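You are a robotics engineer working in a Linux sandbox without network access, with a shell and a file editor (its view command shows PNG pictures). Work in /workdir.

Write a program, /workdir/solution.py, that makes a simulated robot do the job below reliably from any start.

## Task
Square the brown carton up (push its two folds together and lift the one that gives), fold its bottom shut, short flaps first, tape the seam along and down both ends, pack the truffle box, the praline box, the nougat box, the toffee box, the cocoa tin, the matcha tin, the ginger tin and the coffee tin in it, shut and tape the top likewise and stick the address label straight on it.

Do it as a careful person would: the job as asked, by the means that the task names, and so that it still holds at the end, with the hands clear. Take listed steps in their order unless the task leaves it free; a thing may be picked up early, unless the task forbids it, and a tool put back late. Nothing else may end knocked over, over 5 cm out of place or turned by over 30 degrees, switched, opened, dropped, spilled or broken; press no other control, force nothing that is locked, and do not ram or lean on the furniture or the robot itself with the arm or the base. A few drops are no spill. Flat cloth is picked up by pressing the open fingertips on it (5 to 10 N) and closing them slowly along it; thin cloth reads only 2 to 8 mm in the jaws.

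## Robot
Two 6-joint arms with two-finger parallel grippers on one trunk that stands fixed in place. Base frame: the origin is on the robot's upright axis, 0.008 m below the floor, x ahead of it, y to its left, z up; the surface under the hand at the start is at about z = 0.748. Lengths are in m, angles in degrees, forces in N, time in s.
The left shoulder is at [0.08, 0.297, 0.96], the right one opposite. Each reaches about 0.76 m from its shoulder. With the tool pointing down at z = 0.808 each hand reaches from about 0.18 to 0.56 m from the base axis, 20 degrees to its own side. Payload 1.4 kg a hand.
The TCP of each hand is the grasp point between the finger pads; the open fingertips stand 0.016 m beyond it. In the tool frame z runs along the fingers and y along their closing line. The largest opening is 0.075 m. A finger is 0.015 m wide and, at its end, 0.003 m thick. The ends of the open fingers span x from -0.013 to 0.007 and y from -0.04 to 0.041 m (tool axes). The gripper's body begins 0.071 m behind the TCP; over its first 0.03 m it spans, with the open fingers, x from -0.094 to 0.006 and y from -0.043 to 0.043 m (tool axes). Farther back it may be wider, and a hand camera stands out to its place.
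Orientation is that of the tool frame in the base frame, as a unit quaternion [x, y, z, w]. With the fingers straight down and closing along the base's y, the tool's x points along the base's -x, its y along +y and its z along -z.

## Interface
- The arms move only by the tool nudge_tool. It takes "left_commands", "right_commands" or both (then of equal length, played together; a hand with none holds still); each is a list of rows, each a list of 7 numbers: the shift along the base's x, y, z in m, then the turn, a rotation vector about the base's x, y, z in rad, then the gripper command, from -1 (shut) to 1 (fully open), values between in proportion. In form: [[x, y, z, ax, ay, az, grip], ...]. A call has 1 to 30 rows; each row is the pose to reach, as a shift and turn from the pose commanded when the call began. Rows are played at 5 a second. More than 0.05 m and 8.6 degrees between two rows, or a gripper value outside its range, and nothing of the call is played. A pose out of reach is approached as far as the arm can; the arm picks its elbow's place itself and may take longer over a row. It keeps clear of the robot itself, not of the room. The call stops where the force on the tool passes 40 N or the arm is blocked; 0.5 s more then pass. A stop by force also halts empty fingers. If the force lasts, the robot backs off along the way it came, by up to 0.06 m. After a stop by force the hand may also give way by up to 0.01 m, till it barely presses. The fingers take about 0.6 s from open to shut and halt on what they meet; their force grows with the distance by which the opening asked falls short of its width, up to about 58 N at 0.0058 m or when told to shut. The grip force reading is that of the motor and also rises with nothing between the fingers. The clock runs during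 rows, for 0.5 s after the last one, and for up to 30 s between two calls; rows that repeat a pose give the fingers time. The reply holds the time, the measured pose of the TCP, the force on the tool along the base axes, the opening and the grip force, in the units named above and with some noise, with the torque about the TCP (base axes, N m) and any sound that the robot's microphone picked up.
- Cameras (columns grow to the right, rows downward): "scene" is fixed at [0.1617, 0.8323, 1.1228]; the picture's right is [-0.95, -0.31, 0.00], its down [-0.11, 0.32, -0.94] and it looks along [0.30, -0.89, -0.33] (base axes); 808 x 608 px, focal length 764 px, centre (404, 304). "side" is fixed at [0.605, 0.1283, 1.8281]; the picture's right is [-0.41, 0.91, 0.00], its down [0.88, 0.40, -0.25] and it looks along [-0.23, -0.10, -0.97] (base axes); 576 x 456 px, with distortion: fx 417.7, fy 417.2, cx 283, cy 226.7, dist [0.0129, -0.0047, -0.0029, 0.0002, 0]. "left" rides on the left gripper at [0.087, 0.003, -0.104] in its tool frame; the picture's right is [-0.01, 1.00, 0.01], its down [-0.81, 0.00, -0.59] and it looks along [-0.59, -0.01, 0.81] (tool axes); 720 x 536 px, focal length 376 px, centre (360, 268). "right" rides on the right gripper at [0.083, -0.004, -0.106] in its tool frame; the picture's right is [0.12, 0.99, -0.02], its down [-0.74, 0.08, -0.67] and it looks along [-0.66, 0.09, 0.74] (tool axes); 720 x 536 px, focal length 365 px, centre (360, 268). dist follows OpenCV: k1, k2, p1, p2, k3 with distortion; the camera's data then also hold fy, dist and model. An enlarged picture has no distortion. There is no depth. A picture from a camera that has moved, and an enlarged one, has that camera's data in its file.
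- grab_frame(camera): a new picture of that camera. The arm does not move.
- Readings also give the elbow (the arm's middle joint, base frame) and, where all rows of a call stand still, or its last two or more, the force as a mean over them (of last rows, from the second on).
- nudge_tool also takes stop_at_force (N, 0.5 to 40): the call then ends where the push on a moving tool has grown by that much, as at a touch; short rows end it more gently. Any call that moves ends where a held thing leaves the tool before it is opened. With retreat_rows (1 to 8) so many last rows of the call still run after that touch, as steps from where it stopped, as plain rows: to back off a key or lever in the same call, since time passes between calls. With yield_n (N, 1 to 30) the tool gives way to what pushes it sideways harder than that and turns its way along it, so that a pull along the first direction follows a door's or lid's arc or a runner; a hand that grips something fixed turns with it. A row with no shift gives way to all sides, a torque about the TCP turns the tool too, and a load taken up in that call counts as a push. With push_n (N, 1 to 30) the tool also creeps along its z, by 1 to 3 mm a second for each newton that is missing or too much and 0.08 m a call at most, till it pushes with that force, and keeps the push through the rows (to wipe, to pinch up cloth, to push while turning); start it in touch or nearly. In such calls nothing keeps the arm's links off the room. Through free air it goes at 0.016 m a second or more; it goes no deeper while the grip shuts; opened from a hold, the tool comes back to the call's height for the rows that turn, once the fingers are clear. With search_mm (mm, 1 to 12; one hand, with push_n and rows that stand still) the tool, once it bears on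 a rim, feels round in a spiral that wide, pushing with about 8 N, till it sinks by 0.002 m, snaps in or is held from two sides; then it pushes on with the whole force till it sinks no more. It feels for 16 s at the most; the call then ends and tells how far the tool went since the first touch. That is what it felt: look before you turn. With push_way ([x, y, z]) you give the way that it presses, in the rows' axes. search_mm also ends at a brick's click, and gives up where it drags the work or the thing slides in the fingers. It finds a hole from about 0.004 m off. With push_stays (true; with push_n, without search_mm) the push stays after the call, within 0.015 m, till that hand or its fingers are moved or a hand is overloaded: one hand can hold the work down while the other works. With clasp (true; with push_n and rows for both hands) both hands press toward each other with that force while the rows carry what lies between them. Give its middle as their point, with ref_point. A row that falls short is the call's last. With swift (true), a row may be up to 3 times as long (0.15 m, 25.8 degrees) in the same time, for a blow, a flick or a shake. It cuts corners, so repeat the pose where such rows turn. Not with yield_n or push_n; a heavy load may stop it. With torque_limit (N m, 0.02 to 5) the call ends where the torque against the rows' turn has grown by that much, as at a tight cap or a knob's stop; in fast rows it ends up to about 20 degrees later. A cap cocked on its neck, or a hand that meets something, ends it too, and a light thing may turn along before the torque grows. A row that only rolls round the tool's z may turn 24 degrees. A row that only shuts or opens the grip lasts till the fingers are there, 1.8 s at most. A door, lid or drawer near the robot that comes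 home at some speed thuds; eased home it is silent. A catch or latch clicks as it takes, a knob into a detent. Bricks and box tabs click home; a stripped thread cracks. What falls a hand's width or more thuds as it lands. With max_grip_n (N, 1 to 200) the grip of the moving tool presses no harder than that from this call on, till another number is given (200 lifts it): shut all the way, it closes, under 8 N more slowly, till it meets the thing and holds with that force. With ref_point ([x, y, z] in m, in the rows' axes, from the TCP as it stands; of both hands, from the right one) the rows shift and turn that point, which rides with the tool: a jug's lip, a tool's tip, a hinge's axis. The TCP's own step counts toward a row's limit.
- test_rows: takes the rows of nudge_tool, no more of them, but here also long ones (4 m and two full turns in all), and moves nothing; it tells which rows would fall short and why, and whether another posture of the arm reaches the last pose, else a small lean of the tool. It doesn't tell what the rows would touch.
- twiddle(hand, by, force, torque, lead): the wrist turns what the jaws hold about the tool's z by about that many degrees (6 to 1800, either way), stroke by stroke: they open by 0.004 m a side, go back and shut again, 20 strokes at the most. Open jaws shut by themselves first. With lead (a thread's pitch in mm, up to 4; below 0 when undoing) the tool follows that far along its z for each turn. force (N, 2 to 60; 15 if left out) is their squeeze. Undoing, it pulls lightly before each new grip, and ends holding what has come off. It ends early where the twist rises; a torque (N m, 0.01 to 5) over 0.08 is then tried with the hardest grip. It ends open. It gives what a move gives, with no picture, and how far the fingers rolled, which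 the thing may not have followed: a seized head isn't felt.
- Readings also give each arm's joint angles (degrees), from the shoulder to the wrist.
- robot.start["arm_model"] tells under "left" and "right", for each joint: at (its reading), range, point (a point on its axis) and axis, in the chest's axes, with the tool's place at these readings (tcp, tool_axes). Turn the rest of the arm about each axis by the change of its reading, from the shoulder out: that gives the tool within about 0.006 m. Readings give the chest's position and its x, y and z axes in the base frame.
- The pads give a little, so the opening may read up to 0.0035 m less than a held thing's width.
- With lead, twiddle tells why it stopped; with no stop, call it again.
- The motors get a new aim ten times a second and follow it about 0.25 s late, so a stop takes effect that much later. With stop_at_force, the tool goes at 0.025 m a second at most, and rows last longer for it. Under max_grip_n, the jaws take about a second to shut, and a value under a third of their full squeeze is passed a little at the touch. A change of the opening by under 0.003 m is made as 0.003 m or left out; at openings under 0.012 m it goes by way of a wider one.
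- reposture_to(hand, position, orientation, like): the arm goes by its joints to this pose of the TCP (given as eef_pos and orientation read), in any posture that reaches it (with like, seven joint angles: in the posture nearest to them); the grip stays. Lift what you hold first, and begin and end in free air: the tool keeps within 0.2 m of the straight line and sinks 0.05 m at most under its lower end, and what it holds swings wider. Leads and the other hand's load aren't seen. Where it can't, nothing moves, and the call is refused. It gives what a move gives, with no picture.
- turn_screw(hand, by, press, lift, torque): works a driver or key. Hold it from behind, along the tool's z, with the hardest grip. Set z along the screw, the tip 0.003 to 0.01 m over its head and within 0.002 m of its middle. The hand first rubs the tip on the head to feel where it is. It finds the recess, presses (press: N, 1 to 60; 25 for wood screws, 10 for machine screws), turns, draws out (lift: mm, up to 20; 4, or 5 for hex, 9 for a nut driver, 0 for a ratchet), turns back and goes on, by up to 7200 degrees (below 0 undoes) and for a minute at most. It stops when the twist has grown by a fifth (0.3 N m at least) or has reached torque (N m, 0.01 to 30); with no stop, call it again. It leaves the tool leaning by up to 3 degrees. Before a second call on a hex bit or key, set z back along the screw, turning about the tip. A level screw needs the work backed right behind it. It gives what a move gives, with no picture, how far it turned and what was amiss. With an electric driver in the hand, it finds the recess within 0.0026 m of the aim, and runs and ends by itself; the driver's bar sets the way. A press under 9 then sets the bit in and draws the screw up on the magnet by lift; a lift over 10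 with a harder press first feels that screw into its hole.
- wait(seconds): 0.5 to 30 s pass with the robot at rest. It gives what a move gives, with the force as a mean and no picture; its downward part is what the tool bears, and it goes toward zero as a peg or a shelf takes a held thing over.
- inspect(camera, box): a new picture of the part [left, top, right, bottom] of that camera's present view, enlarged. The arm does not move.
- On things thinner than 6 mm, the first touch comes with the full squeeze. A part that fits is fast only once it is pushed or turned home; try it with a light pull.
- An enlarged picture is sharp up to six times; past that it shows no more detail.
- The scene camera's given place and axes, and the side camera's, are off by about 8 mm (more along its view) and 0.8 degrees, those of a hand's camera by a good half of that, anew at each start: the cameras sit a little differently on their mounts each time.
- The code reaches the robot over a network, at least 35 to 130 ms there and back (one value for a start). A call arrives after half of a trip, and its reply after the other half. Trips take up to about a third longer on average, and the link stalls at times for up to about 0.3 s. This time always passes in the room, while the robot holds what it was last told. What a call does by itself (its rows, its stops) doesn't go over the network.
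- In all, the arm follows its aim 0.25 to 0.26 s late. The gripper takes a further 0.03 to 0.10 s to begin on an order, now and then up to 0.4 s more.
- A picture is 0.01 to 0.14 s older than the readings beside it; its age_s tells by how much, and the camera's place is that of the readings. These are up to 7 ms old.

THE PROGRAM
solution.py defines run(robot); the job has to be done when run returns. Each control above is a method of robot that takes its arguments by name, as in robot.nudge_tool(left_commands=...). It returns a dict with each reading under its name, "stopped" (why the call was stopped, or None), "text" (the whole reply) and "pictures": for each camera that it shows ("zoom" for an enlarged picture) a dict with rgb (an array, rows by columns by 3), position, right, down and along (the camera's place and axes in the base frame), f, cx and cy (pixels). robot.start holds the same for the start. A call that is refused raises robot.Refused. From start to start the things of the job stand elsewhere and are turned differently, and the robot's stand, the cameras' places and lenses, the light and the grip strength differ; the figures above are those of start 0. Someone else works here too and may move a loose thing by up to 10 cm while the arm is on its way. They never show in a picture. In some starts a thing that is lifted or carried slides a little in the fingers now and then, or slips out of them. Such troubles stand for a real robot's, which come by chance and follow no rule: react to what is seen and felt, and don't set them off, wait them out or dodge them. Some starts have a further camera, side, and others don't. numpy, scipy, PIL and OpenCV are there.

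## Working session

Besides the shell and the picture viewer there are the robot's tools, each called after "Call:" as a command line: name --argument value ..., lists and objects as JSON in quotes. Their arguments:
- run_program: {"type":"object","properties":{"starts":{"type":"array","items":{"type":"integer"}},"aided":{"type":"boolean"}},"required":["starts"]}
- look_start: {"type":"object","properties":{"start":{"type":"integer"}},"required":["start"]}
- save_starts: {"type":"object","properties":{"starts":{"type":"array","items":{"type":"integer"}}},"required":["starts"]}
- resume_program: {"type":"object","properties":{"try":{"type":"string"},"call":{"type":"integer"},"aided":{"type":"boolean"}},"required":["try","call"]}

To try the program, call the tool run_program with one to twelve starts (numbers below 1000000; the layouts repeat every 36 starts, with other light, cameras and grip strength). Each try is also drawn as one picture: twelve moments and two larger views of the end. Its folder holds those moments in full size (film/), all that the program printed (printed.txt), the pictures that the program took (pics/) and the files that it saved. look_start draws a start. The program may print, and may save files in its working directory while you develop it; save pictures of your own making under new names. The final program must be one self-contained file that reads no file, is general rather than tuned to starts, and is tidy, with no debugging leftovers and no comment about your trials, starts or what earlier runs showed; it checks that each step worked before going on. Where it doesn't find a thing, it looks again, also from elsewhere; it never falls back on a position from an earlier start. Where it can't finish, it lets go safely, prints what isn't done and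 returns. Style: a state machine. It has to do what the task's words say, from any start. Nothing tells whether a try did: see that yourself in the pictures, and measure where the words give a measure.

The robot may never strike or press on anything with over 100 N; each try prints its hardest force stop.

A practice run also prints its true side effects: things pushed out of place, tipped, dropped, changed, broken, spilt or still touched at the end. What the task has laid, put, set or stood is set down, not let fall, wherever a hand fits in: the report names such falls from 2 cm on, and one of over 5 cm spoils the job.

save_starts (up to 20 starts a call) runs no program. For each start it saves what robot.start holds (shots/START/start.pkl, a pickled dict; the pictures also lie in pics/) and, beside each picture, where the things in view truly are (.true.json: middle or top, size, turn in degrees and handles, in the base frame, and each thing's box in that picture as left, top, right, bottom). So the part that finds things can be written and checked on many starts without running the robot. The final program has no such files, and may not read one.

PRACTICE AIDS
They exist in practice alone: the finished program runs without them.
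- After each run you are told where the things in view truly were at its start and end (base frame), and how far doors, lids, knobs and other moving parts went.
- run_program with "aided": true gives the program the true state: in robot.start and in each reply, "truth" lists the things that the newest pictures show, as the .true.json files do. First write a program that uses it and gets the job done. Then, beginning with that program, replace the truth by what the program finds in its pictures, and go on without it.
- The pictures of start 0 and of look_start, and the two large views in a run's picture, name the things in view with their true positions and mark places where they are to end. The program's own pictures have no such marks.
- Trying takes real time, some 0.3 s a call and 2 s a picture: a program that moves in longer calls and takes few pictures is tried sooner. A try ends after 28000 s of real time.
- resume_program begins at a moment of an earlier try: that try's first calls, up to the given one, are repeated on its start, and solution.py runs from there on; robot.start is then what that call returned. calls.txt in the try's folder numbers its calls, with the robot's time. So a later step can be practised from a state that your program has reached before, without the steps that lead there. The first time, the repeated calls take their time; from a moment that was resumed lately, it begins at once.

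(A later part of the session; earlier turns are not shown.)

```bash
cd /workdir; cat src/91_job.py; sed -n 1,350p src/6_plans.py | head -c 17000
```

```text
# ---------------------------------------------------------------- the job

class Job(Worker):
    """The state machine. Each state does one step, or finds it done, and names the next state."""
    STEPS = ('squaring the carton', 'folding its bottom', 'taping its bottom', 'packing the goods', 'folding its top',
             'taping its top', 'sticking the label on')
    WAY_OUT = {'give_up': 'clear_hands', 'return_gun': 'clear_hands', 'clear_hands': None}

    def __init__(self, robot):
        super().__init__(robot)
        self.state, self.done, self.visits, self.failures = 'survey', 0, Counter(), Counter()
        self.resume, self.given_up, self.creased, self.jams = None, False, {}, 0

    @property
    def stage(self):
        """What visits and failures are counted by."""
        return self.state, self.done, sum(good.packed for good in self.goods)

    def care(self, usual):
        """1 for the usual number of visits to a state, and less as it has to make do."""
        return np.interp(self.visits[self.stage], (usual, usual + 6), (1, .1))

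    def observe(self):
        likely, self.likely = self.likely, []
        return self.see_carton(*likely)

    @property
    def place(self):
        """Where the carton is to stand for the step at hand."""
        return self.places[np.clip(self.done - 2, 0, 2)]

    def set_right(self, fitness):
        """Slide the carton back to its place if it has strayed too far. Tells whether it had."""
        strayed = fitness(self.carton) < .35 * fitness(self.place)
        if strayed:
            self.slide(self.carton.placed(self.place.foot, self.place.pose.yaw))
            self.observe()
        return strayed

    def survey(self):
        views = self.calibrate()
        missing = [thing for thing in [self.card, self.feeder, self.gun, *self.goods] if not self.find(thing, views)]
        for thing in missing:
            arm = self.left if isinstance(thing, Good) else self.right
            if thing is not self.card:
                self.search(thing, arm, self.carton.foot + vec(.05, arm.side * .33, 0))
        return 'prepare'

    def prepare(self):
        """While the carton lies flat, put the gun and the goods out of the way of the work."""
        self.places = [self.work_place(Carton(closed=closed), packing) for closed, packing in ((False, False), (True, True), (True, False))]
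        zone = self.course()
        self.reserved = np.vstack([zone, zone_of(*self.places, wider=.06)])
        if self.make_room(zone):
            return 'prepare'
        if not self.gun_turned:
            self.turn_gun(zone)
        return 'square'

    def square(self):
        carton = self.observe()
        if not carton.lying or carton.corner > 45:
            return 'stand'
        self.open_up(1.25 + .15 * min(self.failures[self.stage], 2))
        return 'square'

    def stand(self):
        """Bring the carton upright and square to where it can be shut."""
        carton, care = self.carton, self.care(4)
        if carton.lying and carton.corner < 45:
            return 'square'
        square = not carton.lying and abs(carton.corner - 90) < 10 - 4 * care
        if square and self.fit_for_shutting(carton) > .5 * care * self.fit_for_shutting(self.place):
            self.done, self.creased, self.jams = max(self.done, 1), {}, 0
            return 'fold'
        if carton.lying or carton.closed or not self.true_up(self.place):
            self.carry_toward(self.place, care)
        self.observe()
        return 'stand'

    def proud_flap(self):
        """The short flap that may be in the long ones' way: one that could not be squeezed home, after jams each in turn."""
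        ends = sorted(ENDS, key=lambda side: -self.creased.get(side, 0))
        doubtful = self.jams or self.creased.get(ends[0], 0) > PROUD
        return ends[self.jams // 2 % 2] if doubtful and self.failures[self.stage] < 3 else None

    def fold(self):
        carton = self.carton
        if carton.lying:
            return 'stand'
        if self.set_right(self.fit_for_shutting):
            return 'fold'
        standing = [side for side, fold in carton.folds.items() if fold < (45 if side in ENDS else 36)]
        fresh = [side for side in ENDS if side not in self.creased and max(carton.folds[long] for long in SIDES) < 10]
        if standing and standing[0] in ENDS:
            self.bend(standing[0])
        elif fresh:
            self.creased[fresh[0]] = self.crease(fresh[0], .012 if carton.closed or self.jams else .017)
        elif not standing:
            self.done = 5 if carton.closed else 2
            return 'tape'
        else:
            return self.fold_long(*standing)
        self.observe()
        return 'fold'

    def fold_long(self, side, second=None):
        """If a long flap of the empty carton jams, the short ones are first squeezed once more."""
        self.bend(side, second and self.proud_flap())
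        if self.observe().folds[side] < 36:
            self.creased, self.jams = self.creased if self.carton.closed or self.jams else {}, self.jams + 1
        return 'fold'

    def tape(self):
        if self.set_right(self.fit_for_taping):
            return 'tape'
        self.make_room(zone_of(taping_plan().best(self.right, self.carton.pose, self.fixed())))
        if self.gun_step(self.gun.pose, True).merit <= 0:
            self.turn_gun()
        self.take_gun(True)
        self.roll_tape(.01 + .002 * self.failures[self.stage])
        self.lay_gun(self.gun.pose)
        return 'check_tape'

    def check_tape(self):
        carton = self.observe()
        if min(carton.folds[side] for side in SIDES) < 78:
            return 'fold'
        if self.bare_spots():
            print('The tape is missing in places.')
            if self.visits[self.stage] < 3 + self.failures[('tape', *self.stage[1:])]:
                return 'tape'
        self.done = 6 if carton.closed else 3
        return 'label' if carton.closed else 'gather'

    def gather(self):
        """Fetch the far goods while the carton is not in the arm's way."""
        far = [good for good in self.by_distance(self.goods) if norm((good.pose.p - self.left.chain.base)[:2]) > .52]
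        if not far or self.visits[self.stage] > 12 or self.failures[self.stage] > 3:
            return 'turn_over'
        self.shift_good(far[0], zone_of(self.place, wider=.02))
        return 'gather'

    def turn_over(self):
        if self.observe().closed:
            return 'set_up'
        self.tip_over(self.place)
        return 'turn_over'

    def set_up(self):
        """Bring the carton, open end up, to where it can be packed."""
        care = self.care(3)
        if not self.carton.lying and self.fit_for_packing(self.carton) > .65 * care * self.fit_for_packing(self.place):
            return 'pack'
        self.carry_toward(self.place, care)
        self.observe()
        return 'set_up'

    def pack(self):
        waiting = [good for good in self.goods if not good.packed]
        if not waiting:
            self.observe()
            self.done = 4
            return 'stand'
        place = PLACES[-len(waiting)]
        goods = self.by_distance(good for good in waiting if isinstance(good, place[0]))
        merits = {tilt: self.packing(self.carton, place, tilt).merit for tilt in tilts(place)}
        if max(merits.values()) <= 0:
            return 'set_up'
        for beside in PLACES[:-len(waiting)] if self.blocked[place] else ():
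            if beside[:2] == (Box, place[1]):
                aims = self.enter(beside, max(merits, key=merits.get), 0)
                self.thread(aims[:4])
                self.shove(aims)
        choices = [(merit, (good, tilt)) for tilt, merit in merits.items() if merit > .6 * max(merits.values())
                   for good in goods if not good.lying]
        choice = pick_best(choices, lambda choice, least: self.picking(*choice, OFF_MIDDLE, least=max(least, .3)).merit)
        if choice:
            self.stow(choice[0], place, choice[1])
        else:
            self.shift_good(goods[0])
        return 'pack'

    def label(self):
        merit, *how = self.labelling(self.observe())
        if merit < (.72 if self.visits[self.stage] < 3 else .1) and not self.right.held:
            goal = self.sliding_goal(self.carton, lambda goal, least: self.labelling(goal, least / .6)[0] * .6, 2)
            if self.labelling(goal)[0] > merit * 1.2:
                self.slide(goal)
                return 'label'
        check(how, 'the hands cannot bring the label to the carton')
        self.stick_label(*how)
        carton, label = self.observe(), Label('label')
        check(label.refine(self.views, carton.pose @ how[3]), 'the label is not on the carton')
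        if abs(wrap(label.pose.yaw - carton.pose.yaw, 180)) > 8:
            print('The label is stuck on askew.')
        self.done = 7
        return 'return_gun'

    @property
    def gun_is_back(self):
        home = self.gun_home
        return not home or not self.right.held and norm(self.gun.pose.p - home.p) < .04 and angle(self.gun.pose.R, home.R) < 23

    def return_gun(self):
        if self.gun_is_back:
            return 'clear_hands'
        pose, merit = self.home_for_gun(self.carton)
        if not self.right.held and self.gun_step(self.gun.pose, False).merit <= 0:
            self.turn_gun()
        elif merit > .3:
            if not self.right.held:
                self.take_gun(False)
            self.lay_gun(pose)
            self.confirm(self.gun, self.right)
        else:
            self.slide(self.sliding_goal(self.observe(), lambda goal, _: self.home_for_gun(goal)[1] * 1.5))
            self.observe()
        return 'return_gun'

    def clear_hands(self):
        self.travel({arm: raised(arm, arm.side * 30) for arm in self.arms if not arm.held}, self.blocks(), Arm.FULL)
        return None

    def draw_back(self):
        """After a trouble: take all force off, let go of what is not carried, and raise the hands."""
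        for arm in self.arms:
            arm.relax()
            arm.aim, arm.busy = Aim(arm.pose), False
            if arm.held and arm.width < arm.held.WIDTHS[0]:
                arm.held.dropped, arm.held = True, None
        self.go({arm: arm.aim.exerting(opening=None if arm.held else min(arm.width + .02, Arm.FULL)) for arm in self.arms}, hold=2)
        for arm in self.arms:
            start, other = arm.aim.pose, self.other(arm).balls()
            least = min(gap_between(arm.balls(), other)[0] - .005, -.005)
            way = list(takewhile(lambda pose: arm.reach(pose) > 0 and gap_between(arm.balls(arm.solve(pose)[0]), other)[0] > least, (
                start.back(.02 * (not arm.held)) + Z * z for z in np.linspace(0, max(TABLE_ABOUT + .22 - start.p[2], .05), 9))))
            if way:
                self.go({arm: way}, speed=.07)
        return 'take_stock' if self.table and not self.given_up else self.resume

    def take_stock(self):
        if self.left.held:
            self.set_good_aside()
        self.observe()
        if self.right.held is self.gun:
            self.lay_gun(self.gun.pose)
        return self.resume

    def give_up(self):
        """Put down whatever the hands hold."""
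        if self.left.held:
            self.set_good_aside()
        if self.right.held is self.gun:
            self.lay_gun(self.gun.pose)
        return 'return_gun' if self.table else None

    def step(self):
        """Do one state. One that fails is taken up again; one that keeps failing leads to the way out."""
        state, stage = self.state, self.stage
        self.visits[stage] += 1
        try:
            check(self.visits[stage] < 30, 'there is no headway')
            self.state = getattr(self, state)()
        except (Trouble, ValueError, ArithmeticError, cv2.error) as trouble:
            print(f'{state}: {trouble}')
            self.failures[stage] += 1
            if state not in ('draw_back', 'take_stock'):
                self.resume = 'check_tape' if state == 'tape' else state
            if self.failures[stage] > 5:
                self.resume, self.given_up = self.resume and self.WAY_OUT.get(self.resume, 'give_up'), True
            self.state = self.resume if state == 'draw_back' else 'draw_back'

    def run(self):
        while self.state:
            self.step()
        left = self.STEPS[self.done:] + ('putting the tape gun back',) * (not self.gun_is_back)
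        print('Not done: ' + ', '.join(left) + '.' if left else 'The carton is packed, taped and labelled.')


def run(robot):
    Job(robot).run()


# ---------------------------------------------------------------- choosing how a hand does a step

def attitudes(step, steepest=90):
    """Tool axes that point down or lean up to so far, with every roll."""
    return np.array([rot(heading(toward), lean) @ DOWN @ rot(Z, roll) for lean in range(0, steepest + 1, step)
                     for toward in np.linspace(0, 360, max(1, round(360 / step * sin(lean))), endpoint=False)
                     for roll in range(0, 360, step)])


DOWN, NOWHERE = frame(-Z, -X), np.zeros((0, 4))
ATTITUDES = attitudes(15)
PAD = vec(-.003, 0, .006)
FINGER_TIP = np.array([(x, y, .016) for x in (-.013, .007) for y in (-.0023, .0023)])


def touch(point, R, way, force=0):
    """The shut fingertips bear on a point, with the corner or edge that is foremost along a way."""
    ahead = FINGER_TIP @ (way @ R)
    at = FINGER_TIP[ahead > ahead.max() - 1e-4].mean(0)
    return Aim(tip_at(point, R, at), way * force, None, at)


def ease(gap):
    """1 for a gap that is ample, 0 for one that is too tight."""
    return np.minimum(gap / .015 + .3, 1)


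class Step:
    """One hand's way through a step. Its merit is 1 at best, and 0 or less where it can't be done."""

    def __init__(self, merit=-1., arm=None, aims=(), hand=None):
        self.merit, self.arm, self.aims, self.hand = merit, arm, aims, hand

    @cached_property
    def balls(self):
        return self.arm.balls(np.array([self.arm.solve(aim.pose)[0] for aim in self.aims]), self.hand)

    @property
    def swept(self):
        """Centres and radii of all the room that the arm needs on the way."""
        centres, radii = self.balls
        return centres.reshape(1, -1, 3), np.tile(radii, len(centres))


class Plan:
    """All the ways (a cost and aims each) in which a hand could do a step, in a frame that is placed later."""

    def __init__(self, ways, opening=0, near=(), load=None):
        costs, self.ways = zip(*ways)
        self.P, self.R = (np.array([[getattr(aim.pose, part) for aim in way] for way in self.ways]) for part in 'pR')
        self.hand, self.near = hand_balls(opening), near
        room = np.ones(len(costs))
        for block in near:
            centres = self.P[:, :, None] + self.hand[:, :3] @ self.R.swapaxes(2, 3)
            room = np.minimum(room, ease((block.distance(centres) - self.hand[:, 3])[..., 8:].min((1, 2))))
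        self.kept = np.flatnonzero(room > 0)
        self.P, self.R, self.room, self.worth = (k[self.kept] for k in (self.P, self.R, room, np.exp(-np.array(costs))))
        self.hand = self.hand if load is None else np.vstack([self.hand, load])

    def best(self, arm, frames, blocks, other=None, least=0.):
        """The best way for an arm, with the plan's frame in one place or in one for each aim."""
        frames = frames if isinstance(frames, list) else [frames] * self.P.shape[1]
        p, R = np.array([f.p for f in frames]), np.array([f.R for f in frames])
        Q, margin = arm.chain.solve_all(((R @ self.P[..., None])[..., 0] + p).reshape(-1, 3), (R @ self.R).reshape(-1, 3, 3))
        Q, bound = Q.reshape(-1, len(frames), 6), np.minimum(margin.reshape(-1, len(frames)).min(1) / 16, self.room)
        order, space, chosen = np.argsort(-bound * self.worth), Space(arm.chain, self.hand, blocks, other), None
        for start in range(0, len(order), 12):
            some = order[start:start + 12]
            if bound[some[0]] * self.worth[some[0]] <= least:
                break
            gaps = space.gaps(Q[some].reshape(-1, 6)).reshape(len(some), -1).min(1)
            centres, radii = arm.chain.balls(Q[some].reshape(-1, 6), NOWHERE)
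            centres = (centres.reshape(len(some), len(frames), -1, 3) - p[:, None]) @ R
            for block in self.near:
                gaps = np.minimum(gaps, (block.distance(centres) - radii).min((1, 2)))
            merits = np.minimum(bound[some], ease(gaps)) * self.worth[some]
            if merits.max() > least:
                least, chosen = float(merits.max()), self.ways[self.kept[some[merits.argmax()]]]
        return Step(least, arm, [aim.within(f) for aim, f in zip(chosen, frames)], self.hand) if chosen else Step()


def finest(steps):
    return max(steps, key=lambda step: step.merit)


def pick_best(choices, merit, enough=1.):
    """Of (worth, choice) pairs, the choice for which worth times merit(choice, least) is most, or None."""
    best, chosen = 0, None
    for worth, choice in sorted(choices, key=lambda pair: -pair[0]):
        if worth * enough <= best * 1.05:
            break
        value = worth * min(merit(choice, best / worth), enough)
        if value > best:
            best, chosen = value, choice
    return chosen


# ---------------------------------------------------------------- the ways of each step

OPENING = ((9, 18), (18, 15), (30, 9), (45, 6), (60, 4), (75, 3), (90, 2.5))
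BENDING = (90, 100, 110, 120, 130, 138)


@cache
def squaring_plan(side, off, start):
    """The frame lies on the table under the left fold, x toward the right one.

    The aims: over the table, beside the fold, at it, through the corner angles of OPENING, then those of BENDING.
    The left fingertips bear on the lower board of their fold, the right fingers' flank on the upper board of theirs.
    """
    angles = [start] + [max(a, start) for a, _ in OPENING]

    def way(turn, tilt):
        def tip(x, z, lean, force, down=0):
            return touch(vec(x, off, z), rot(X, tilt) @ rot(Y, -side * lean) @ frame(-Z, turn * Y), -Z).exerting((side * force, 0, -down))

        forces = np.interp(angles, *zip(*OPENING))
        if side > 0:
            opening = [tip(-BOARD * sin(a), .001, np.interp(a, (30, 75), (24, 34)), force, force / 6) for a, force in zip(angles, forces)]
            bending = [tip(-.007, .05, 40, 0)] + [tip(-.006, .05, 58, a / 35) for a in BENDING]
        else:
            opening = [tip(LONG + .001 + SHORT * cos(a) + BOARD * sin(a), max(SHORT * sin(a) - .004 - a / 9000, .003), 7, force)
                       for a, force in zip(angles, forces)]
            bending = [tip(LONG + (.007 - .05 * cos(a)) / sin(a) + .14 * cos(a), .14 * sin(a), 24, a / 35) for a in (90, *BENDING)]
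        beside = opening[0].exerting() + -X * side * .016
        return [beside + Z * .02, beside, *opening, *bending]

    return Plan((abs(tilt) / 25, way(turn, tilt)) for turn in (1, -1) for tilt in range(-30, 31, 10))


@cache
def sliding_plan(side, corner, lying, closed, *folds):
    """The frame lies on the table under the carton's middle: the fingertips bear on one end of it, from the table if it lies."""
    carton = Carton(Pose(), corner, closed, dict(zip(ENDS + SIDES, folds))).placed(vec(0, 0, 0), 0, lying)
    end, inward = X * (-side * (LONG / 2 + BOARD) - lying * cos(corner) * SHORT / 2), X * side
    if lying:
        force = inward * 7 - Z * (2.5 if side > 0 else .5)
        touches = [(abs(tilt) / 40 + lean / 200, touch(end + Z * .001, rot(X, tilt) @ rot(Y, -side * lean) @ frame(-Z, turn * Y), -Z))
                   for turn, tilt, lean in product((1, -1), range(-30, 31, 10), range(25, 66, 10))]
    else:
        force = inward * (10 if closed else 5)
        touches = [(cost, touch(end + Z * (carton.depth - .028), R, inward)) for cost, R in clasping(side, .05)]

    def way(aim):
        near = aim.exerting(force * Z)
        return [aim + (Z * .023 - inward * .025), near + inward * -.015, near + inward * .004] + [aim.exerting(force)] * 5

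    return Plan(((cost, way(aim)) for cost, aim in touches), 0, carton.blocks())


def clasping(side, least=.3):
    """Costs and tool axes with which one corner of the fingertips bears on an end wall."""
    return [(.4 - min(abs(R[0, 0]), .3) - .1 * R[0, 2] * side, R) for R in ATTITUDES if R[0, 2] * side > least]


@cache
def pinch_plan(side, corner, leads):
    """In the carton's frame: the jaws come over a flap's free edge, then hold it, bent outward by each of the leads."""
    carton = Carton(corner=corner)
    hinge, half = carton.hinge(side)

    def way(turn, slant, off, share):
        poses = [hinge @ Pose((BOARD / 2, off, .057), rot(Y, lead * share) @ rot(X, slant) @ frame(-Z, turn * Y)) for lead in leads]
        return [Aim(pose) for pose in [poses[0].back(.05 / cos(slant) ** .5), *poses]]

    ways = ((abs(slant) / 400 + abs(off) * 3 + abs(share - 1) / 5, way(turn, slant, off, share)) for turn, slant, off, share in product(
        (1, -1), range(-60, 61, 12), np.linspace(-.4, .4, 5) * half, (.5, 1, 1.4) if any(leads) else (1,)))
    return Plan(ways, .04, carton.blocks([side]) + [Block(hinge @ Pose((BOARD / 2, 0, .03)), (0, half, .03))])


@cache
def edge_plan(side, start=0):
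    """In the carton's frame: the fingertips lie across a flap's free edge and press it down along its arc."""
    carton = Carton(folds=dict.fromkeys(ENDS, 95 * (side in SIDES)) | {'front': 45 * (side == 'back')})
    hinge, half = carton.hinge(side)
    force, lowest = (9, -.045) if side in ENDS else (13, .003)
    arc = [(rot(Y, -a) @ vec(BOARD * min(.5 + a / 60, 1), 0, FLAP) + X * .008 * (a / 52) ** 2, np.interp(a, (25, 52), (force, 4)))
           for a in [start] + [a for a in (6, 13, 22, 32, 42, 52) if a > start + 4]]
    points = [(arc[0][0] + Z * .014, 0), *arc, *((vec(-.056, 0, z), 4) for z in np.linspace(.03, lowest, 5 if side in ENDS else 3))]
    ways = ((abs(lean) / 300 + abs(off) * 2 + abs(skew) / 120,
             [Aim(tip_at(p + vec(.005 * (turn < 0), off, 0), rot(Z, skew) @ rot(X, lean) @ frame(-Z, turn * X)), -Z * f).within(hinge)
              for p, f in points])
            for turn, lean, skew, off in product((1, -1)[:1 + (side in SIDES)], range(-40, 41, 10), range(-30, 31, 15), np.linspace(-.5, .5, 5) * half))
    return Plan(ways, 0, carton.blocks([side]))


@cache
def keeping_plan(end, side):
    """In the carton's frame: the fingertips come between the long flaps and keep a short one down while one of those closes."""
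    carton = Carton(folds=dict.fromkeys(ENDS, 90))
    sweep = [Block(carton.flap(side, fold) @ Pose(Z * FLAP / 2), (BOARD, LONG / 2, FLAP / 2)) for fold in (20, 40)]
    sign, ways = vec(1 if end == 'right' else -1, 1 if side == 'front' else -1, 1), []
    for R, x, y in product(ATTITUDES, (.047, .065, .08), (0, .025, .045)):
        aim = touch(sign * (x, y, -.004), R, -Z, 1)
        ways.append((.3 * (1 + R[2, 2]), [aim.exerting() + (Z * .03 - R[:, 2] * (.02, 0, .02)), aim]))
    return Plan(ways, 0, carton.blocks(ENDS) + sweep)


@cache
def squeeze_plan(side):
    """In the carton's frame: the open jaws come down astride an end wall and its bent flap, and close on both."""
    carton = Carton(folds=dict.fromkeys(ENDS, 70))
    points = ((-.012, .05, 0), (-.012, 0, 3), (-.012, -.03, 3), (-.003, -.03, 0))

    def way(turn, lean, tilt, off):
        R = rot(X, lean) @ rot(Y, tilt) @ frame(-Z, turn * Y)
        return [Aim(tip_at(vec(x, off, z), R), -Z * f).within(carton.hinge(side)[0]) for x, z, f in points]

    return Plan(((abs(k[1]) / 200 + abs(k[2]) / 70 + abs(k[3]) * 2, way(*k)) for k in product(
        (1, -1), range(-40, 41, 10), (-10, 0, 10), (-.04, -.02, 0, .02, .04))), Arm.FULL, carton.blocks([side]))


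@cache
def shutting_plan():
    """In the carton's frame: the open hand comes down astride the seam's left end and holds both long flaps shut."""
    def way(lean):
        R = rot(Y, lean) @ DOWN
        return [touch(vec(-.08, 0, BOARD + z), R, -Z).exerting(-Z * force, opening) for z, force, opening in (
            (.075, 0, .075), (.04, 2, .075), (.02, 6, .075), (.01, 8, .06), (0, 10, .05), (0, 14, .05))]

    return Plan(((abs(lean + 10) / 200, way(lean)) for lean in range(-50, 31, 10)), Arm.FULL, Carton(folds=SHUT).blocks(SIDES))


SHUT = dict.fromkeys(ENDS + SIDES, 90)
STEADY = ((-.04, .06), (0, .06), (.04, .06))


@cache
def dab_plan(*points):
    """In the carton's frame: the shut fingertips come down on one of these points of its top."""
    return Plan(((.7 * (1 + R[2, 2]) + abs(R[2, 0]) * .2, [touch(vec(*p, BOARD), R, -Z)]) for p in points for R in attitudes(15, 60)),
                0, Carton(folds=SHUT).blocks())


def gun_grip(reverse):
    """The tool on the gun's handle; reversed, its camera is on the side of the roll."""
    return Pose((-.045 if reverse else -.065, -.0175, .026), frame(sin(20) * X - cos(20) * Z, X if reverse else -X))


@cache
def gun_plan(reverse):
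    return Plan([(0, [Aim(gun_grip(reverse) + Z * .06), Aim(gun_grip(reverse))])], .045)


@cache
def nudging_plan(far):
    """In the gun's frame: the fingertips come down behind the roll and push it ahead."""
    return Plan((1 + R[2, 2] + abs(R[0, 0]) / 4, [touch(vec(x, .016, z), R, X) for x, z in ((-.035, .08), (-.035, .03), (far - .018, .03))])
                for R in attitudes(15, 30) if R[0, 2] > .1 and abs(R[0, 0]) < .5)


def rolling(grip, x, z, pitch, force=(0, 0, 0)):
    """In the carton's frame: the gun's roller on the line of the seam, the gun pitched about it."""
    R = rot(Y, pitch + 90) @ rot(X, 90)
    return Aim(tip_at(vec(x, 0, z), R, Gun.ROLLER) @ grip, force, None, grip.inv() @ Gun.ROLLER)


AT_WALL, ON_TOP, TAB = LONG / 2 + BOARD + Gun.ROLLER_RADIUS, BOARD + Gun.ROLLER_RADIUS, .058
TAPING = ((AT_WALL + .03, -.053, 10), (AT_WALL, -.053, 10), (AT_WALL, .01, 10), (.06, ON_TOP, 0), (0, ON_TOP, -10),
          (-.05, ON_TOP, -25), (-.1, ON_TOP, -52), (-AT_WALL, .005, -55), (-AT_WALL, -.06, -55), (-AT_WALL - .03, -.06, -34))


@cache
def taping_plan(first=0):
    grip = gun_grip(True)
    return Plan([(0, [rolling(grip, *k) for k in TAPING[first:]])], .02, load=Gun('').balls(grip.inv()))


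PIVOT = vec(0, -.0575, -.0225)


@cache
def pivot_plan(side):
    """The frame lies amid the two fingertips that hold the carton by its end walls."""
    wall = -X * side * (LONG / 2 + BOARD)
    return Plan(((cost, [touch(wall, R, X * side)] * 7) for cost, R in clasping(side)), 0, [Block(Pose(), (LONG / 2 + BOARD, .2, .2))])


OFF_MIDDLE = .005


def good_grip(tilt, short=0.):
    """The tool on a good, tilted about the jaws' closing line."""
    return tip_at(vec(-short, 0, Good.HEIGHT - np.interp(tilt, (20, 30), (.007, .011))), rot(Y, -tilt) @ DOWN, PAD)


@cache
def dragging_plan():
    """The frame lies amid a good's top, x away from the arm: the fingertips press on it and draw it nearer."""
    return Plan((abs(R[1, 2]) / 3, [touch(vec(x, 0, z), R, -Z, force) for x, z, force in ((.006, .02, 0), (.006, 0, 3), (-.07, 0, 3))])
                for R in attitudes(10, 70) if R[0, 2] > .3)


@cache
def picking_plan(square, tilt, short=0., askew=False):
    """In a good's frame: from above to the grip. A box is taken by its faces, unless that may be askew."""
    grip = good_grip(tilt, short)
    yaws = range(0, 360, 90 if square and not askew else 10)
    return Plan(((square * abs(wrap(yaw, 90)) / 25, [Aim(pose).within(flat((0, 0, 0), yaw)) for pose in (grip.back(.02) + Z * .035, grip)])
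                 for yaw in yaws), .066)


@cache
def righting_plan():
    """In a lying good's frame: the jaws take it aslant, from the side of its lid, so that they can stand it up."""
    grips = [Good.ON_SIDE @ good_grip(tilt, .006) @ tip_at(PAD, rot(Z, roll), PAD) for tilt, roll in ((50, 0), (40, 180))]
    return Plan(((0, [Aim(grip.back(.02) + Z * .04), Aim(grip)]) for grip in grips), .066)


@cache
def packing_plan(tilt, x, y, z, square):
    """In the carton's frame: a good goes down between the flaps in five aims, swung clear of its neighbour, then to its place.

    Then the hand rises off it. By a box it comes down again on the side of the carton's middle, and pushes it to the wall.
    """
    def way(yaw, cant, entry):
        def aim(across, high, lean, swing=0):
            return Aim(tip_at(vec(x + .1 * sin(swing), across, z + high) + grip @ TIP, rot(Y, -swing) @ rot(X, lean) @ grip.R))

        grip, out = flat((0, 0, 0), yaw) @ good_grip(tilt, OFF_MIDDLE), np.sign(y)
        first, last = vec(y / 2 + entry / 1200, FLAP + .02 - z, entry), vec(y, 0, cant + 200 * y * square)
        push = [aim(out * far, high, cant + 200 * out * far) for far, high in ((-.018, .034), (-.018, .004), (.036, .004)) if square]
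        down = [aim(*(last + (first - last) * share), 5 * (x > 0)) for share in (1, .75, .5, .25, .11)]
        return [*down, aim(*last), aim(y, .034, last[2]), *push]

    yaws = (0, 180) if square else (-20, -10, 0, 10, 20, 160, 170, 180, 190, 200)
    return Plan(((abs(cant) / 30 + abs(entry) / 200 + abs(wrap(yaw, 180)) / 100, way(yaw, cant, entry)) for yaw, cant, entry in product(
        yaws, (-4, 0, 4) if square else (-8, -4, 0, 4, 8), range(-30, 31, 10))), .056, Carton(closed=True).blocks())


def label_grip(skew, turn, dip=0):
    """The tool on the label's free end, in the label's frame. The jaws come askew, and bend that end squarely up."""
    return Pose((-.038, 0, 0), rot(Y, dip)) @ tip_at(-X * .008 * abs(sin(skew)), frame(heading(skew), turn * heading(skew + 90)))


@cache
def label_plan(skew, turn, laying):
```

```bash
cd /workdir; cat src/3_see.py; cat dev/scan.py dev/scanr.sh dev/mkset.py
```

```text
# ---------------------------------------------------------------- pictures

def chroma(rgb):
    logs = np.log(rgb + 6)
    return np.stack([logs[..., 0] - logs[..., 1], logs[..., 2] - logs[..., 1]], -1)


def sample(image, pixels):
    rows = pixels.reshape(len(pixels), -1, 2).astype(np.float32)
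    return cv2.remap(image, rows, None, cv2.INTER_LINEAR, borderMode=cv2.BORDER_REPLICATE).reshape(pixels.shape[:-1] + image.shape[2:])


class Colour:
    """Ranges of hue (degrees), of strength (0 to 1) and of lightness (the table's is 1)."""

    def __init__(self, hue=None, strength=(-1, 2), light=(-1, 9)):
        self.hue, self.strength, self.light = hue, strength, light

    def likeness(self, rgb):
        """1 for this colour, -1 for another, 0 where it is too dark to tell."""
        hue, strength, light = np.moveaxis(cv2.cvtColor(rgb.reshape(len(rgb), -1, 3), cv2.COLOR_RGB2HSV).reshape(rgb.shape), -1, 0)
        alike = np.minimum(np.minimum(strength - self.strength[0], self.strength[1] - strength) / .06,
                           np.minimum(light - self.light[0], self.light[1] - light) / .06)
        if self.hue is None:
            return np.clip(alike, -1, 1)
        alike = np.minimum(alike, ((self.hue[1] - self.hue[0]) / 2 - np.abs(wrap(hue - sum(self.hue) / 2))) / 4)
        return np.clip(alike, -1, 1) * np.clip((light - .15) / .15, np.where(alike > 0, .4, 0), 1).astype(np.float32)


BROWN, RED, AMBER = Colour((20, 52), (.22, 2)), Colour((-8, 16), (.55, 2)), Colour((24, 44), (.58, 2))
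NAVY, DARK = Colour((195, 235), (.12, 2), (-1, .8)), Colour(light=(-1, .55))
WHITE, CREAM = Colour(None, (-1, .15), (1.1, 9)), Colour(None, (-1, .3), (1.1, 9))


class View:
    """A picture, balanced on the grey table, and its camera (x right, y down, z along)."""
    COARSE = 6

    def __init__(self, data, arms, arm=None):
        rgb, self.f, self.centre = np.asarray(data['rgb'], np.uint8), data['f'], vec(data['cx'], data['cy']) - .5
        if data.get('dist') is not None:
            K, plain = (np.array([[self.f, 0, self.centre[0]], [0, fy, self.centre[1]], [0, 0, 1]]) for fy in (data['fy'], self.f))
            rgb = cv2.undistort(rgb, K, np.array(data['dist']), None, plain)
        self.rgb, self.size = cv2.GaussianBlur(rgb, (0, 0), .7), vec(*rgb.shape[1::-1])
        self.given = self.pose = Pose(data['position'], frame(data['along'], vec(*data['right'])))
        self.arm, self.doubt = arm, np.repeat([.0015, .004], 3)
        if arm:
            self.read_q, self.mount = arm.read_q, arm.read_pose.inv() @ self.given
            self.pose = arm.camera(self.read_q, self.mount)
        self.gain, self.covered = self.balance(), self.cover(arms)

    def balance(self):
        few = self.rgb[::self.COARSE, ::self.COARSE].reshape(-1, 3).astype(np.float32)
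        few = few[(few.max(1) < 250) & (few.max(1) > .5 * np.percentile(few.max(1), 85))]
        tints, grey, white = chroma(few), np.zeros(2), 170
        for width in (.25, .12, .06, .04):
            near = np.linalg.norm(tints - grey, axis=1) < width
            if near.sum() > 150:
                grey, white = np.median(tints[near], 0), np.median(few[near, 1])
        return (np.exp([-grey[0], 0, -grey[1]]) / white).astype(np.float32)

    def lattice(self):
        return np.stack(np.meshgrid(*(np.arange(0, n, self.COARSE) for n in self.size)), -1)

    def cover(self, arms):
        """A coarse picture of how far along each ray an arm is met."""
        rays = self.rays(self.lattice()).astype(np.float32)
        rays /= np.linalg.norm(rays, axis=2, keepdims=True)
        covered = np.full(rays.shape[:2], 9, np.float32)
        for arm in arms:
            centres, radii = arm.chain.balls(arm.q, arm.hand())
            for centre, radius in zip(centres[0] - self.pose.p, radii + (.002 if arm is self.arm else .006)):
                far = norm(centre)
                if centre @ self.pose.R[:, 2] > .04 and far > radius:
                    np.minimum(covered, far, covered, where=rays @ centre.astype(np.float32) > math.sqrt(far ** 2 - radius ** 2))
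        return covered

    def project(self, points, pose=None):
        pose = pose or self.pose
        q = (points - pose.p) @ pose.R
        return q[..., :2] / np.maximum(q[..., 2:], .002) * self.f + self.centre

    def rays(self, pixels, pose=None):
        flat_rays = (pixels - self.centre) / self.f
        return np.concatenate([flat_rays, np.ones_like(flat_rays[..., :1])], -1) @ (pose or self.pose).R.T

    def shows(self, points, pixels):
        """Which points lie in the picture with no arm before them."""
        inside = ((pixels >= 3) & (pixels <= self.size - 4)).all(-1)
        column, row = np.moveaxis(np.rint(np.where(inside[..., None], pixels, 0) / self.COARSE - .1).astype(int), -1, 0)
        return inside & (self.covered[row, column] > np.linalg.norm(points - self.pose.p, axis=-1))

    def colours(self, pixels):
        return sample(self.rgb, pixels) * self.gain


# ---------------------------------------------------------------- seeking things on the table

CELL = .005
CELLS = np.moveaxis(np.mgrid[20:220, -180:160, :1][..., 0], 0, -1) * CELL


def votes(views, colour, height):
    """A map of the table: how much the pictures agree on this colour at this height."""
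    points, total, count = CELLS + Z * height, 0, .5
    for view in views:
        pixels = view.project(points)
        seen = view.shows(points, pixels)
        total, count = total + colour.likeness(view.colours(pixels)) * seen, count + seen
    return (total / count).astype(np.float32)


def seek(probes, yaws, allowed=True):
    """The place, turn and score at which probes (a map, points, a weight) add up to most."""
    best = (None, 0, -np.inf)
    for yaw in yaws:
        score = 0
        for table, points, weight in probes:
            cells = np.rint(np.asarray(points)[:, :2] @ rot(Z, yaw)[:2, :2].T / CELL).astype(int)
            n = np.abs(cells).max()
            kernel = np.zeros((2 * n + 1, 2 * n + 1), np.float32)
            np.add.at(kernel, tuple(cells.T + n), weight / len(cells))
            score = score + cv2.filter2D(table, -1, kernel, borderType=cv2.BORDER_CONSTANT)
        score = np.where(allowed, score, -9)
        cell = np.unravel_index(score.argmax(), score.shape)
        if score[cell] > best[2]:
            best = (CELLS[cell], yaw, float(score[cell]))
    return best


def oblong(x0, x1, y0, y1):
    return np.array([(x0, y0), (x1, y0), (x1, y1), (x0, y1)])


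def disc(x, y, radius, n=20):
    return np.array([(x + radius * cos(a), y + radius * sin(a)) for a in np.arange(n) * 360 / n])


def line(a, b):
    return np.linspace(a, b, int(math.dist(a, b) / CELL) + 1, endpoint=False)


def border(outline):
    """Points along an outline."""
    return np.vstack([line(a, b) for a, b in zip(outline, np.roll(outline, -1, 0))])


def filled(outline):
    """Points all over a convex outline."""
    middle = outline.mean(0)
    return np.vstack([border(middle + (outline - middle) * s) for s in (.2, .4, .6, .8, 1)])


# ---------------------------------------------------------------- fitting shapes to pictures

class Solid:
    """A prism: a convex outline (anticlockwise in the pose's xy) between two heights. A fluted one has a cut edge on top."""

    def __init__(self, pose, outline, low, high, colour=None, fluted=False):
        self.n, self.colour, self.fluted = len(outline), colour, fluted
        corners = np.empty((2, self.n, 3))
        corners[..., :2], corners[0, :, 2], corners[1, :, 2] = outline, low, high
        self.corners, self.up = pose @ corners.reshape(-1, 3), pose.R[:, 2]

    @cached_property
    def faces(self):
        """Outward normals and offsets of the sides, then of the bottom and the top."""
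        low = self.corners[:self.n]
        normals = np.cross(np.roll(low, -1, 0) - low, self.up)
        normals = np.vstack([normals / np.linalg.norm(normals, axis=1)[:, None], -self.up, self.up])
        return normals, (normals * np.vstack([low, low[0], self.corners[self.n]])).sum(1)

    def rim(self, eye):
        """Pairs of corners between a face that the eye sees and one that it doesn't."""
        normals, offsets = self.faces
        seen, n = normals @ eye > offsets, self.n
        pairs = [(i, i + n) for i in range(n) if seen[i] != seen[i - 1]]
        return pairs + [(i + k * n, (i + 1) % n + k * n) for k in (0, 1) for i in range(n) if seen[i] != seen[n + k]]

    def met(self, eye, rays):
        """How far along each ray it is met (infinite for a miss)."""
        normals, offsets = self.faces
        slope = rays @ normals.T
        t = (offsets - normals @ eye) / np.where(np.abs(slope) < 1e-9, 1e-9, slope)
        enter, leave = np.where(slope < 0, t, 0).max(-1), np.where(slope < 0, np.inf, t).min(-1)
        return np.where(enter < leave, enter, np.inf)


class Marks:
    """Points on the outlines and cut edges of solids, as far as a camera sees them."""

    def __init__(self, solids, view, pose, step):
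        self.solids, self.view = solids, view
        corners, first, lines = np.vstack([s.corners for s in solids]), 0, []
        for k, solid in enumerate(solids):
            if solid.colour:
                lines += [(first + i, first + i, first + j, first + j, k, 0) for i, j in solid.rim(pose.p)]
            if solid.fluted and unit(pose.p - solid.corners[4]) @ solid.up > .2:
                lines.append((first + 4, first + 5, first + 6, first + 7, k, 1))
            first += len(solid.corners)
        lines = np.array(lines, int).reshape(-1, 6)
        p, q = corners[lines[:, :2]].mean(1), corners[lines[:, 2:4]].mean(1)
        length = np.linalg.norm(q - p, axis=1)
        counts = np.clip(length * view.f / np.linalg.norm((p + q) / 2 - pose.p, axis=1) / step + .5, 0, 40).astype(int)
        line = np.repeat(np.arange(len(lines)), counts)
        share = (np.arange(len(line)) - (np.cumsum(counts) - counts)[line] + .5) / counts[line]
        self.ends, self.weights = lines[line, :4], np.column_stack([1 - share, 1 - share, share, share]) / 2
        points, owners, fluted = self.points(corners), lines[line, 4], lines[line, 5] > 0
        pixels, depth = view.project(points, pose), (points - pose.p) @ pose.R[:, 2]
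        along = view.project(points + ((q - p) / length[:, None])[line] * .001, pose) - pixels
        normals = along[:, ::-1] * (1, -1) / (np.linalg.norm(along, axis=1)[:, None] + 1e-9)
        inward = view.project(np.array([s.corners.mean(0) for s in solids])[owners] * .02 + points * .98, pose)
        normals *= np.where(((pixels - inward) * normals).sum(1) < 0, -1, 1)[:, None]
        keep, rays = view.shows(points, pixels), view.rays(np.stack([pixels, pixels + normals * 1.2]), pose)
        for solid in solids:
            straight, beside = solid.met(pose.p, rays)
            alike = np.array([s.colour is solid.colour for s in solids])[owners]
            keep &= (straight > depth - .003) & (np.isinf(beside) | ~alike | fluted)
        self.ends, self.weights, self.pixels, self.normals, self.owners, self.fluted, self.depth = (
            k[keep] for k in (self.ends, self.weights, pixels, normals, owners, fluted, depth))

    def points(self, corners):
        return (corners[self.ends] * self.weights[..., None]).sum(1)

    def offsets(self, reach):
        """How far along each normal the picture has that edge, and how plainly (0 to 1)."""
        view, fluted, span = self.view, self.fluted, int(np.clip(reach / 2, 3, 8))
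        steps = np.arange(-reach - span - 1, reach + span + 2)
        lines = self.pixels[:, None] + self.normals[:, None] * steps[:, None]
        rgb, response = view.colours(lines), np.zeros(lines.shape[:2], np.float32)
        kernel = np.sign(np.arange(span, -span - 1, -1.))[None] / (2 * span)
        for colour in {self.solids[k].colour for k in set(self.owners[~fluted])}:
            mine = np.array([s.colour is colour for s in self.solids])[self.owners] & ~fluted
            response[mine] = cv2.filter2D(colour.likeness(rgb[mine]), -1, kernel) * 2 - .7
        if fluted.any():
            across = self.normals[fluted, None, None, ::-1] * (1, -1) * view.f / self.depth[fluted, None, None, None]
            band = view.colours(lines[fluted][:, :, None] + across * np.linspace(-.006, .006, 13)[:, None])
            light = band.max(-1)
            ripple = np.abs(np.diff(light, axis=2)).mean(2) / (light.mean(2) + .1) * (BROWN.likeness(band.mean(2)) > -.2)
            response[fluted] = np.tanh(cv2.GaussianBlur(ripple, (0, 1), 1.5) * 6) * 1.3 - .3
        i = (response - .3 * (steps / reach) ** 2 - 9 * (np.abs(steps) > reach)).argmax(1)
        rows, near = np.arange(len(i))[:, None], np.clip(i[:, None] + np.arange(-2, 3), 1, len(steps) - 2)
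        slope = np.linalg.norm(np.diff(rgb, axis=1), axis=2)
        peak = np.where(fluted[:, None], response[rows, near], (slope[:, 1:] + slope[:, :-1])[rows, near - 1])
        peak = (peak - peak.min(1)[:, None]) ** 2 + 1e-9
        return (steps[near] * peak).sum(1) / peak.sum(1), np.clip(response[rows[:, 0], i] * 1.5, 0, 1)


class Fit:
    """Adjusts a shape's numbers, and each camera within its doubt, until the shape's edges lie on the pictures'."""

    def __init__(self, shape, guess, doubt, views, reaches=(28, 18, 12, 8, 5, 4, 3), step=9, cameras=None):
        n, cameras = len(guess), cameras or (lambda x: [view.pose for view in views])
        start, doubt = np.r_[guess, np.zeros(6 * len(views))], np.concatenate([doubt] + [v.doubt for v in views])
        x = start.copy()
        for reach in reaches:
            solids, poses = shape(x[:n]), cameras(x[:n])
            corners = np.vstack([s.corners for s in solids])
            varied = [(np.vstack([s.corners for s in shape(y)]), cameras(y)) for y in x[:n] + np.diag(doubt[:n]) * .01]
            J, miss, trust, self.found = [np.zeros((0, len(x)))], [[]], [[]], []
            for k, view in enumerate(views):
                own = slice(n + 6 * k, n + 6 * k + 6)
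                slip = twist(x[own])
                marks = Marks(solids, view, poses[k] @ slip, step)
                if not len(marks.pixels):
                    continue
                offset, plain = marks.offsets(reach)
                points, rows = marks.points(corners), np.zeros((len(offset), len(x)))
                shifted = [view.project(marks.points(c), p[k] @ slip) for c, p in varied]
                shifted += [view.project(points, poses[k] @ twist(y)) for y in x[own] + np.diag(view.doubt) * .01]
                rows[:, np.r_[:n, own]] = (((np.array(shifted) - marks.pixels) * marks.normals).sum(2) * 100).T
                J, miss, trust = J + [rows], miss + [offset], trust + [plain]
                self.found.append((marks, offset, plain))
            J, miss, trust = np.vstack(J), np.concatenate(miss), np.concatenate(trust)
            change = np.zeros(len(x))
            for width in reach * np.array([1, .6, .4, .3, .25, .25]):
                weighed = J.T * (trust / (1 + ((miss - J @ change) / width) ** 2) ** 2 / (1 + width) ** 2 / 3)
                change = np.linalg.solve(weighed @ J + np.eye(len(x)), weighed @ miss + (start - x) / doubt)
            x += change * doubt
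        agree = trust * (np.abs(miss - J @ change) < 1.5)
        self.x, self.count, self.share = x[:n], float(agree.sum()), float(agree.sum() / max(len(agree), 1))
        self.solids = shape(self.x)
        self.cameras = {view: pose @ twist(slip) for view, pose, slip in zip(views, cameras(self.x), x[n:].reshape(-1, 6))}

    def overlap(self, colour):
        """1 if the shape has this colour all over and nothing right beside it has, else less by the share that differs."""
        wrong, area = 0, 0
        for view, pose in self.cameras.items():
            pixels = view.lattice()[::2, ::2]
            rays = view.rays(pixels, pose)
            far = np.min([solid.met(pose.p, rays) for solid in self.solids], 0) * np.linalg.norm(rays, axis=2)
            seen, inside, alike = view.covered[::2, ::2] > np.minimum(far, 2), np.isfinite(far), colour.likeness(view.colours(pixels))
            beside = (cv2.dilate(inside.astype(np.uint8), np.ones((7, 7))) > 0) & ~inside
            wrong, area = wrong + (seen & (inside & (alike < -.5) | beside & (alike > .6))).sum(), area + (seen & inside).sum()
        return (area - wrong) / (area + 5)
from u import *
import u
def edges(self):
    logs = np.log(self.rgb * self.gain + np.float32(.08))
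    slope = np.hypot(*(cv2.Sobel(logs, -1, *k, scale=1 / 8) for k in ((1, 0), (0, 1)))).mean(2)
    return cv2.GaussianBlur(cv2.dilate(np.clip(slope / P[0] - P[1], -1, 1), np.ones((3, 3))), (0, 0), 1)
def fold_seen(carton, views, side):
    folds, half = np.arange(-60, 130, 1.), carton.hinge(side)[1] - SLOT
    rim = np.array([(0, y * half, FLAP) for y in np.linspace(-1, 1, 15)] + [(0, y, z) for y in (-half, half) for z in np.linspace(.035, .075, 5)])
    local = np.array([rim, rim * (0, 1 - .007 / half, .9)]) + X * BOARD / 2
    points = np.array([carton.flap(side, fold) @ local for fold in folds]).swapaxes(0, 1)
    others = carton.changed(**{side: 179}).solids()
    score = np.zeros(len(folds))
    for view in views:
        pixels = view.project(points)
        far = np.min([solid.met(view.pose.p, points - view.pose.p) for solid in others], 0)
        seen = view.shows(points, pixels) & (far > .995)
        edge, brown = sample(view.edges, pixels[0]), BROWN.likeness(view.colours(pixels[1]))
        score += (np.minimum(edge, brown * P[3] + 1) * seen.all(0)).sum(1)
    score += P[2] * np.exp(-((folds - carton.folds[side]) / 6) ** 2)
    return folds, score
P=[float(k) for k in sys.argv[2:]] or (.012,1.5,3,2)
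if __name__=='__main__':
  E=[];t=0
  for k,names,c in load('/workdir/dev/set%s.pkl'%sys.argv[1]):
    V=[]
    for name,pose in names: v=view(k[0],name); v.pose=pose; v.edges=edges(v); V.append(v)
    t0=time.time()
    for i,side in list(enumerate(c.folds))[::-1]:
        was=c.folds[side]; f,s=fold_seen(c,V,side); a=f[s.argmax()]; c=c.changed(**{side:a})
        E.append((k[0],k[1],side,was,k[5][i],a,s.max(),s[np.abs(f-k[5][i])<5].max() if k[5][i]<125 else 0,s[np.abs(f-k[5][i])>9].max()))
    t+=time.time()-t0
  pickle.dump(E,open('/tmp/scan%s.pkl'%sys.argv[1],'wb'))
cd /workdir/dev; python3 scan.py 0 $@ & python3 scan.py 1 $@; wait; python3 - <<'P'
import pickle,numpy as np
E=sum((pickle.load(open('/tmp/scan%d.pkl'%i,'rb')) for i in (0,1)),[])
print(len(E),'bad before',sum(abs(e[3]-e[4])>9 for e in E),'after',sum(abs(e[5]-e[4])>9 for e in E),'margin<3',sum(e[7]-e[8]<3 for e in E))
for e in sorted(E):
    if abs(e[5]-e[4])>9: print('%s %d %s was%.0f T%.0f ->%.0f s%.0f/%.0f'%e[:8],end=' ; ')
P
from u import *
import random
S=[k for p in ('093*','090*','083*') for k in sightings(p)]
seen={}; pick=[]
for k in S:
    key=(k[0],tuple(int(f/12) for f in k[5]),k[1]>600)
    if key not in seen: seen[key]=1; pick.append(k)
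print(len(S),len(pick))
out=[]
for k in pick[int(sys.argv[1])::2]:
    try: V,c,fit=refit(k[0],k[1],k[3],k[4])
    except Exception as e: continue
    out.append((k,[(v.name,v.pose) for v in V],c))
open('/workdir/dev/set%s.pkl'%sys.argv[1],'wb').write(dumps(out))
```

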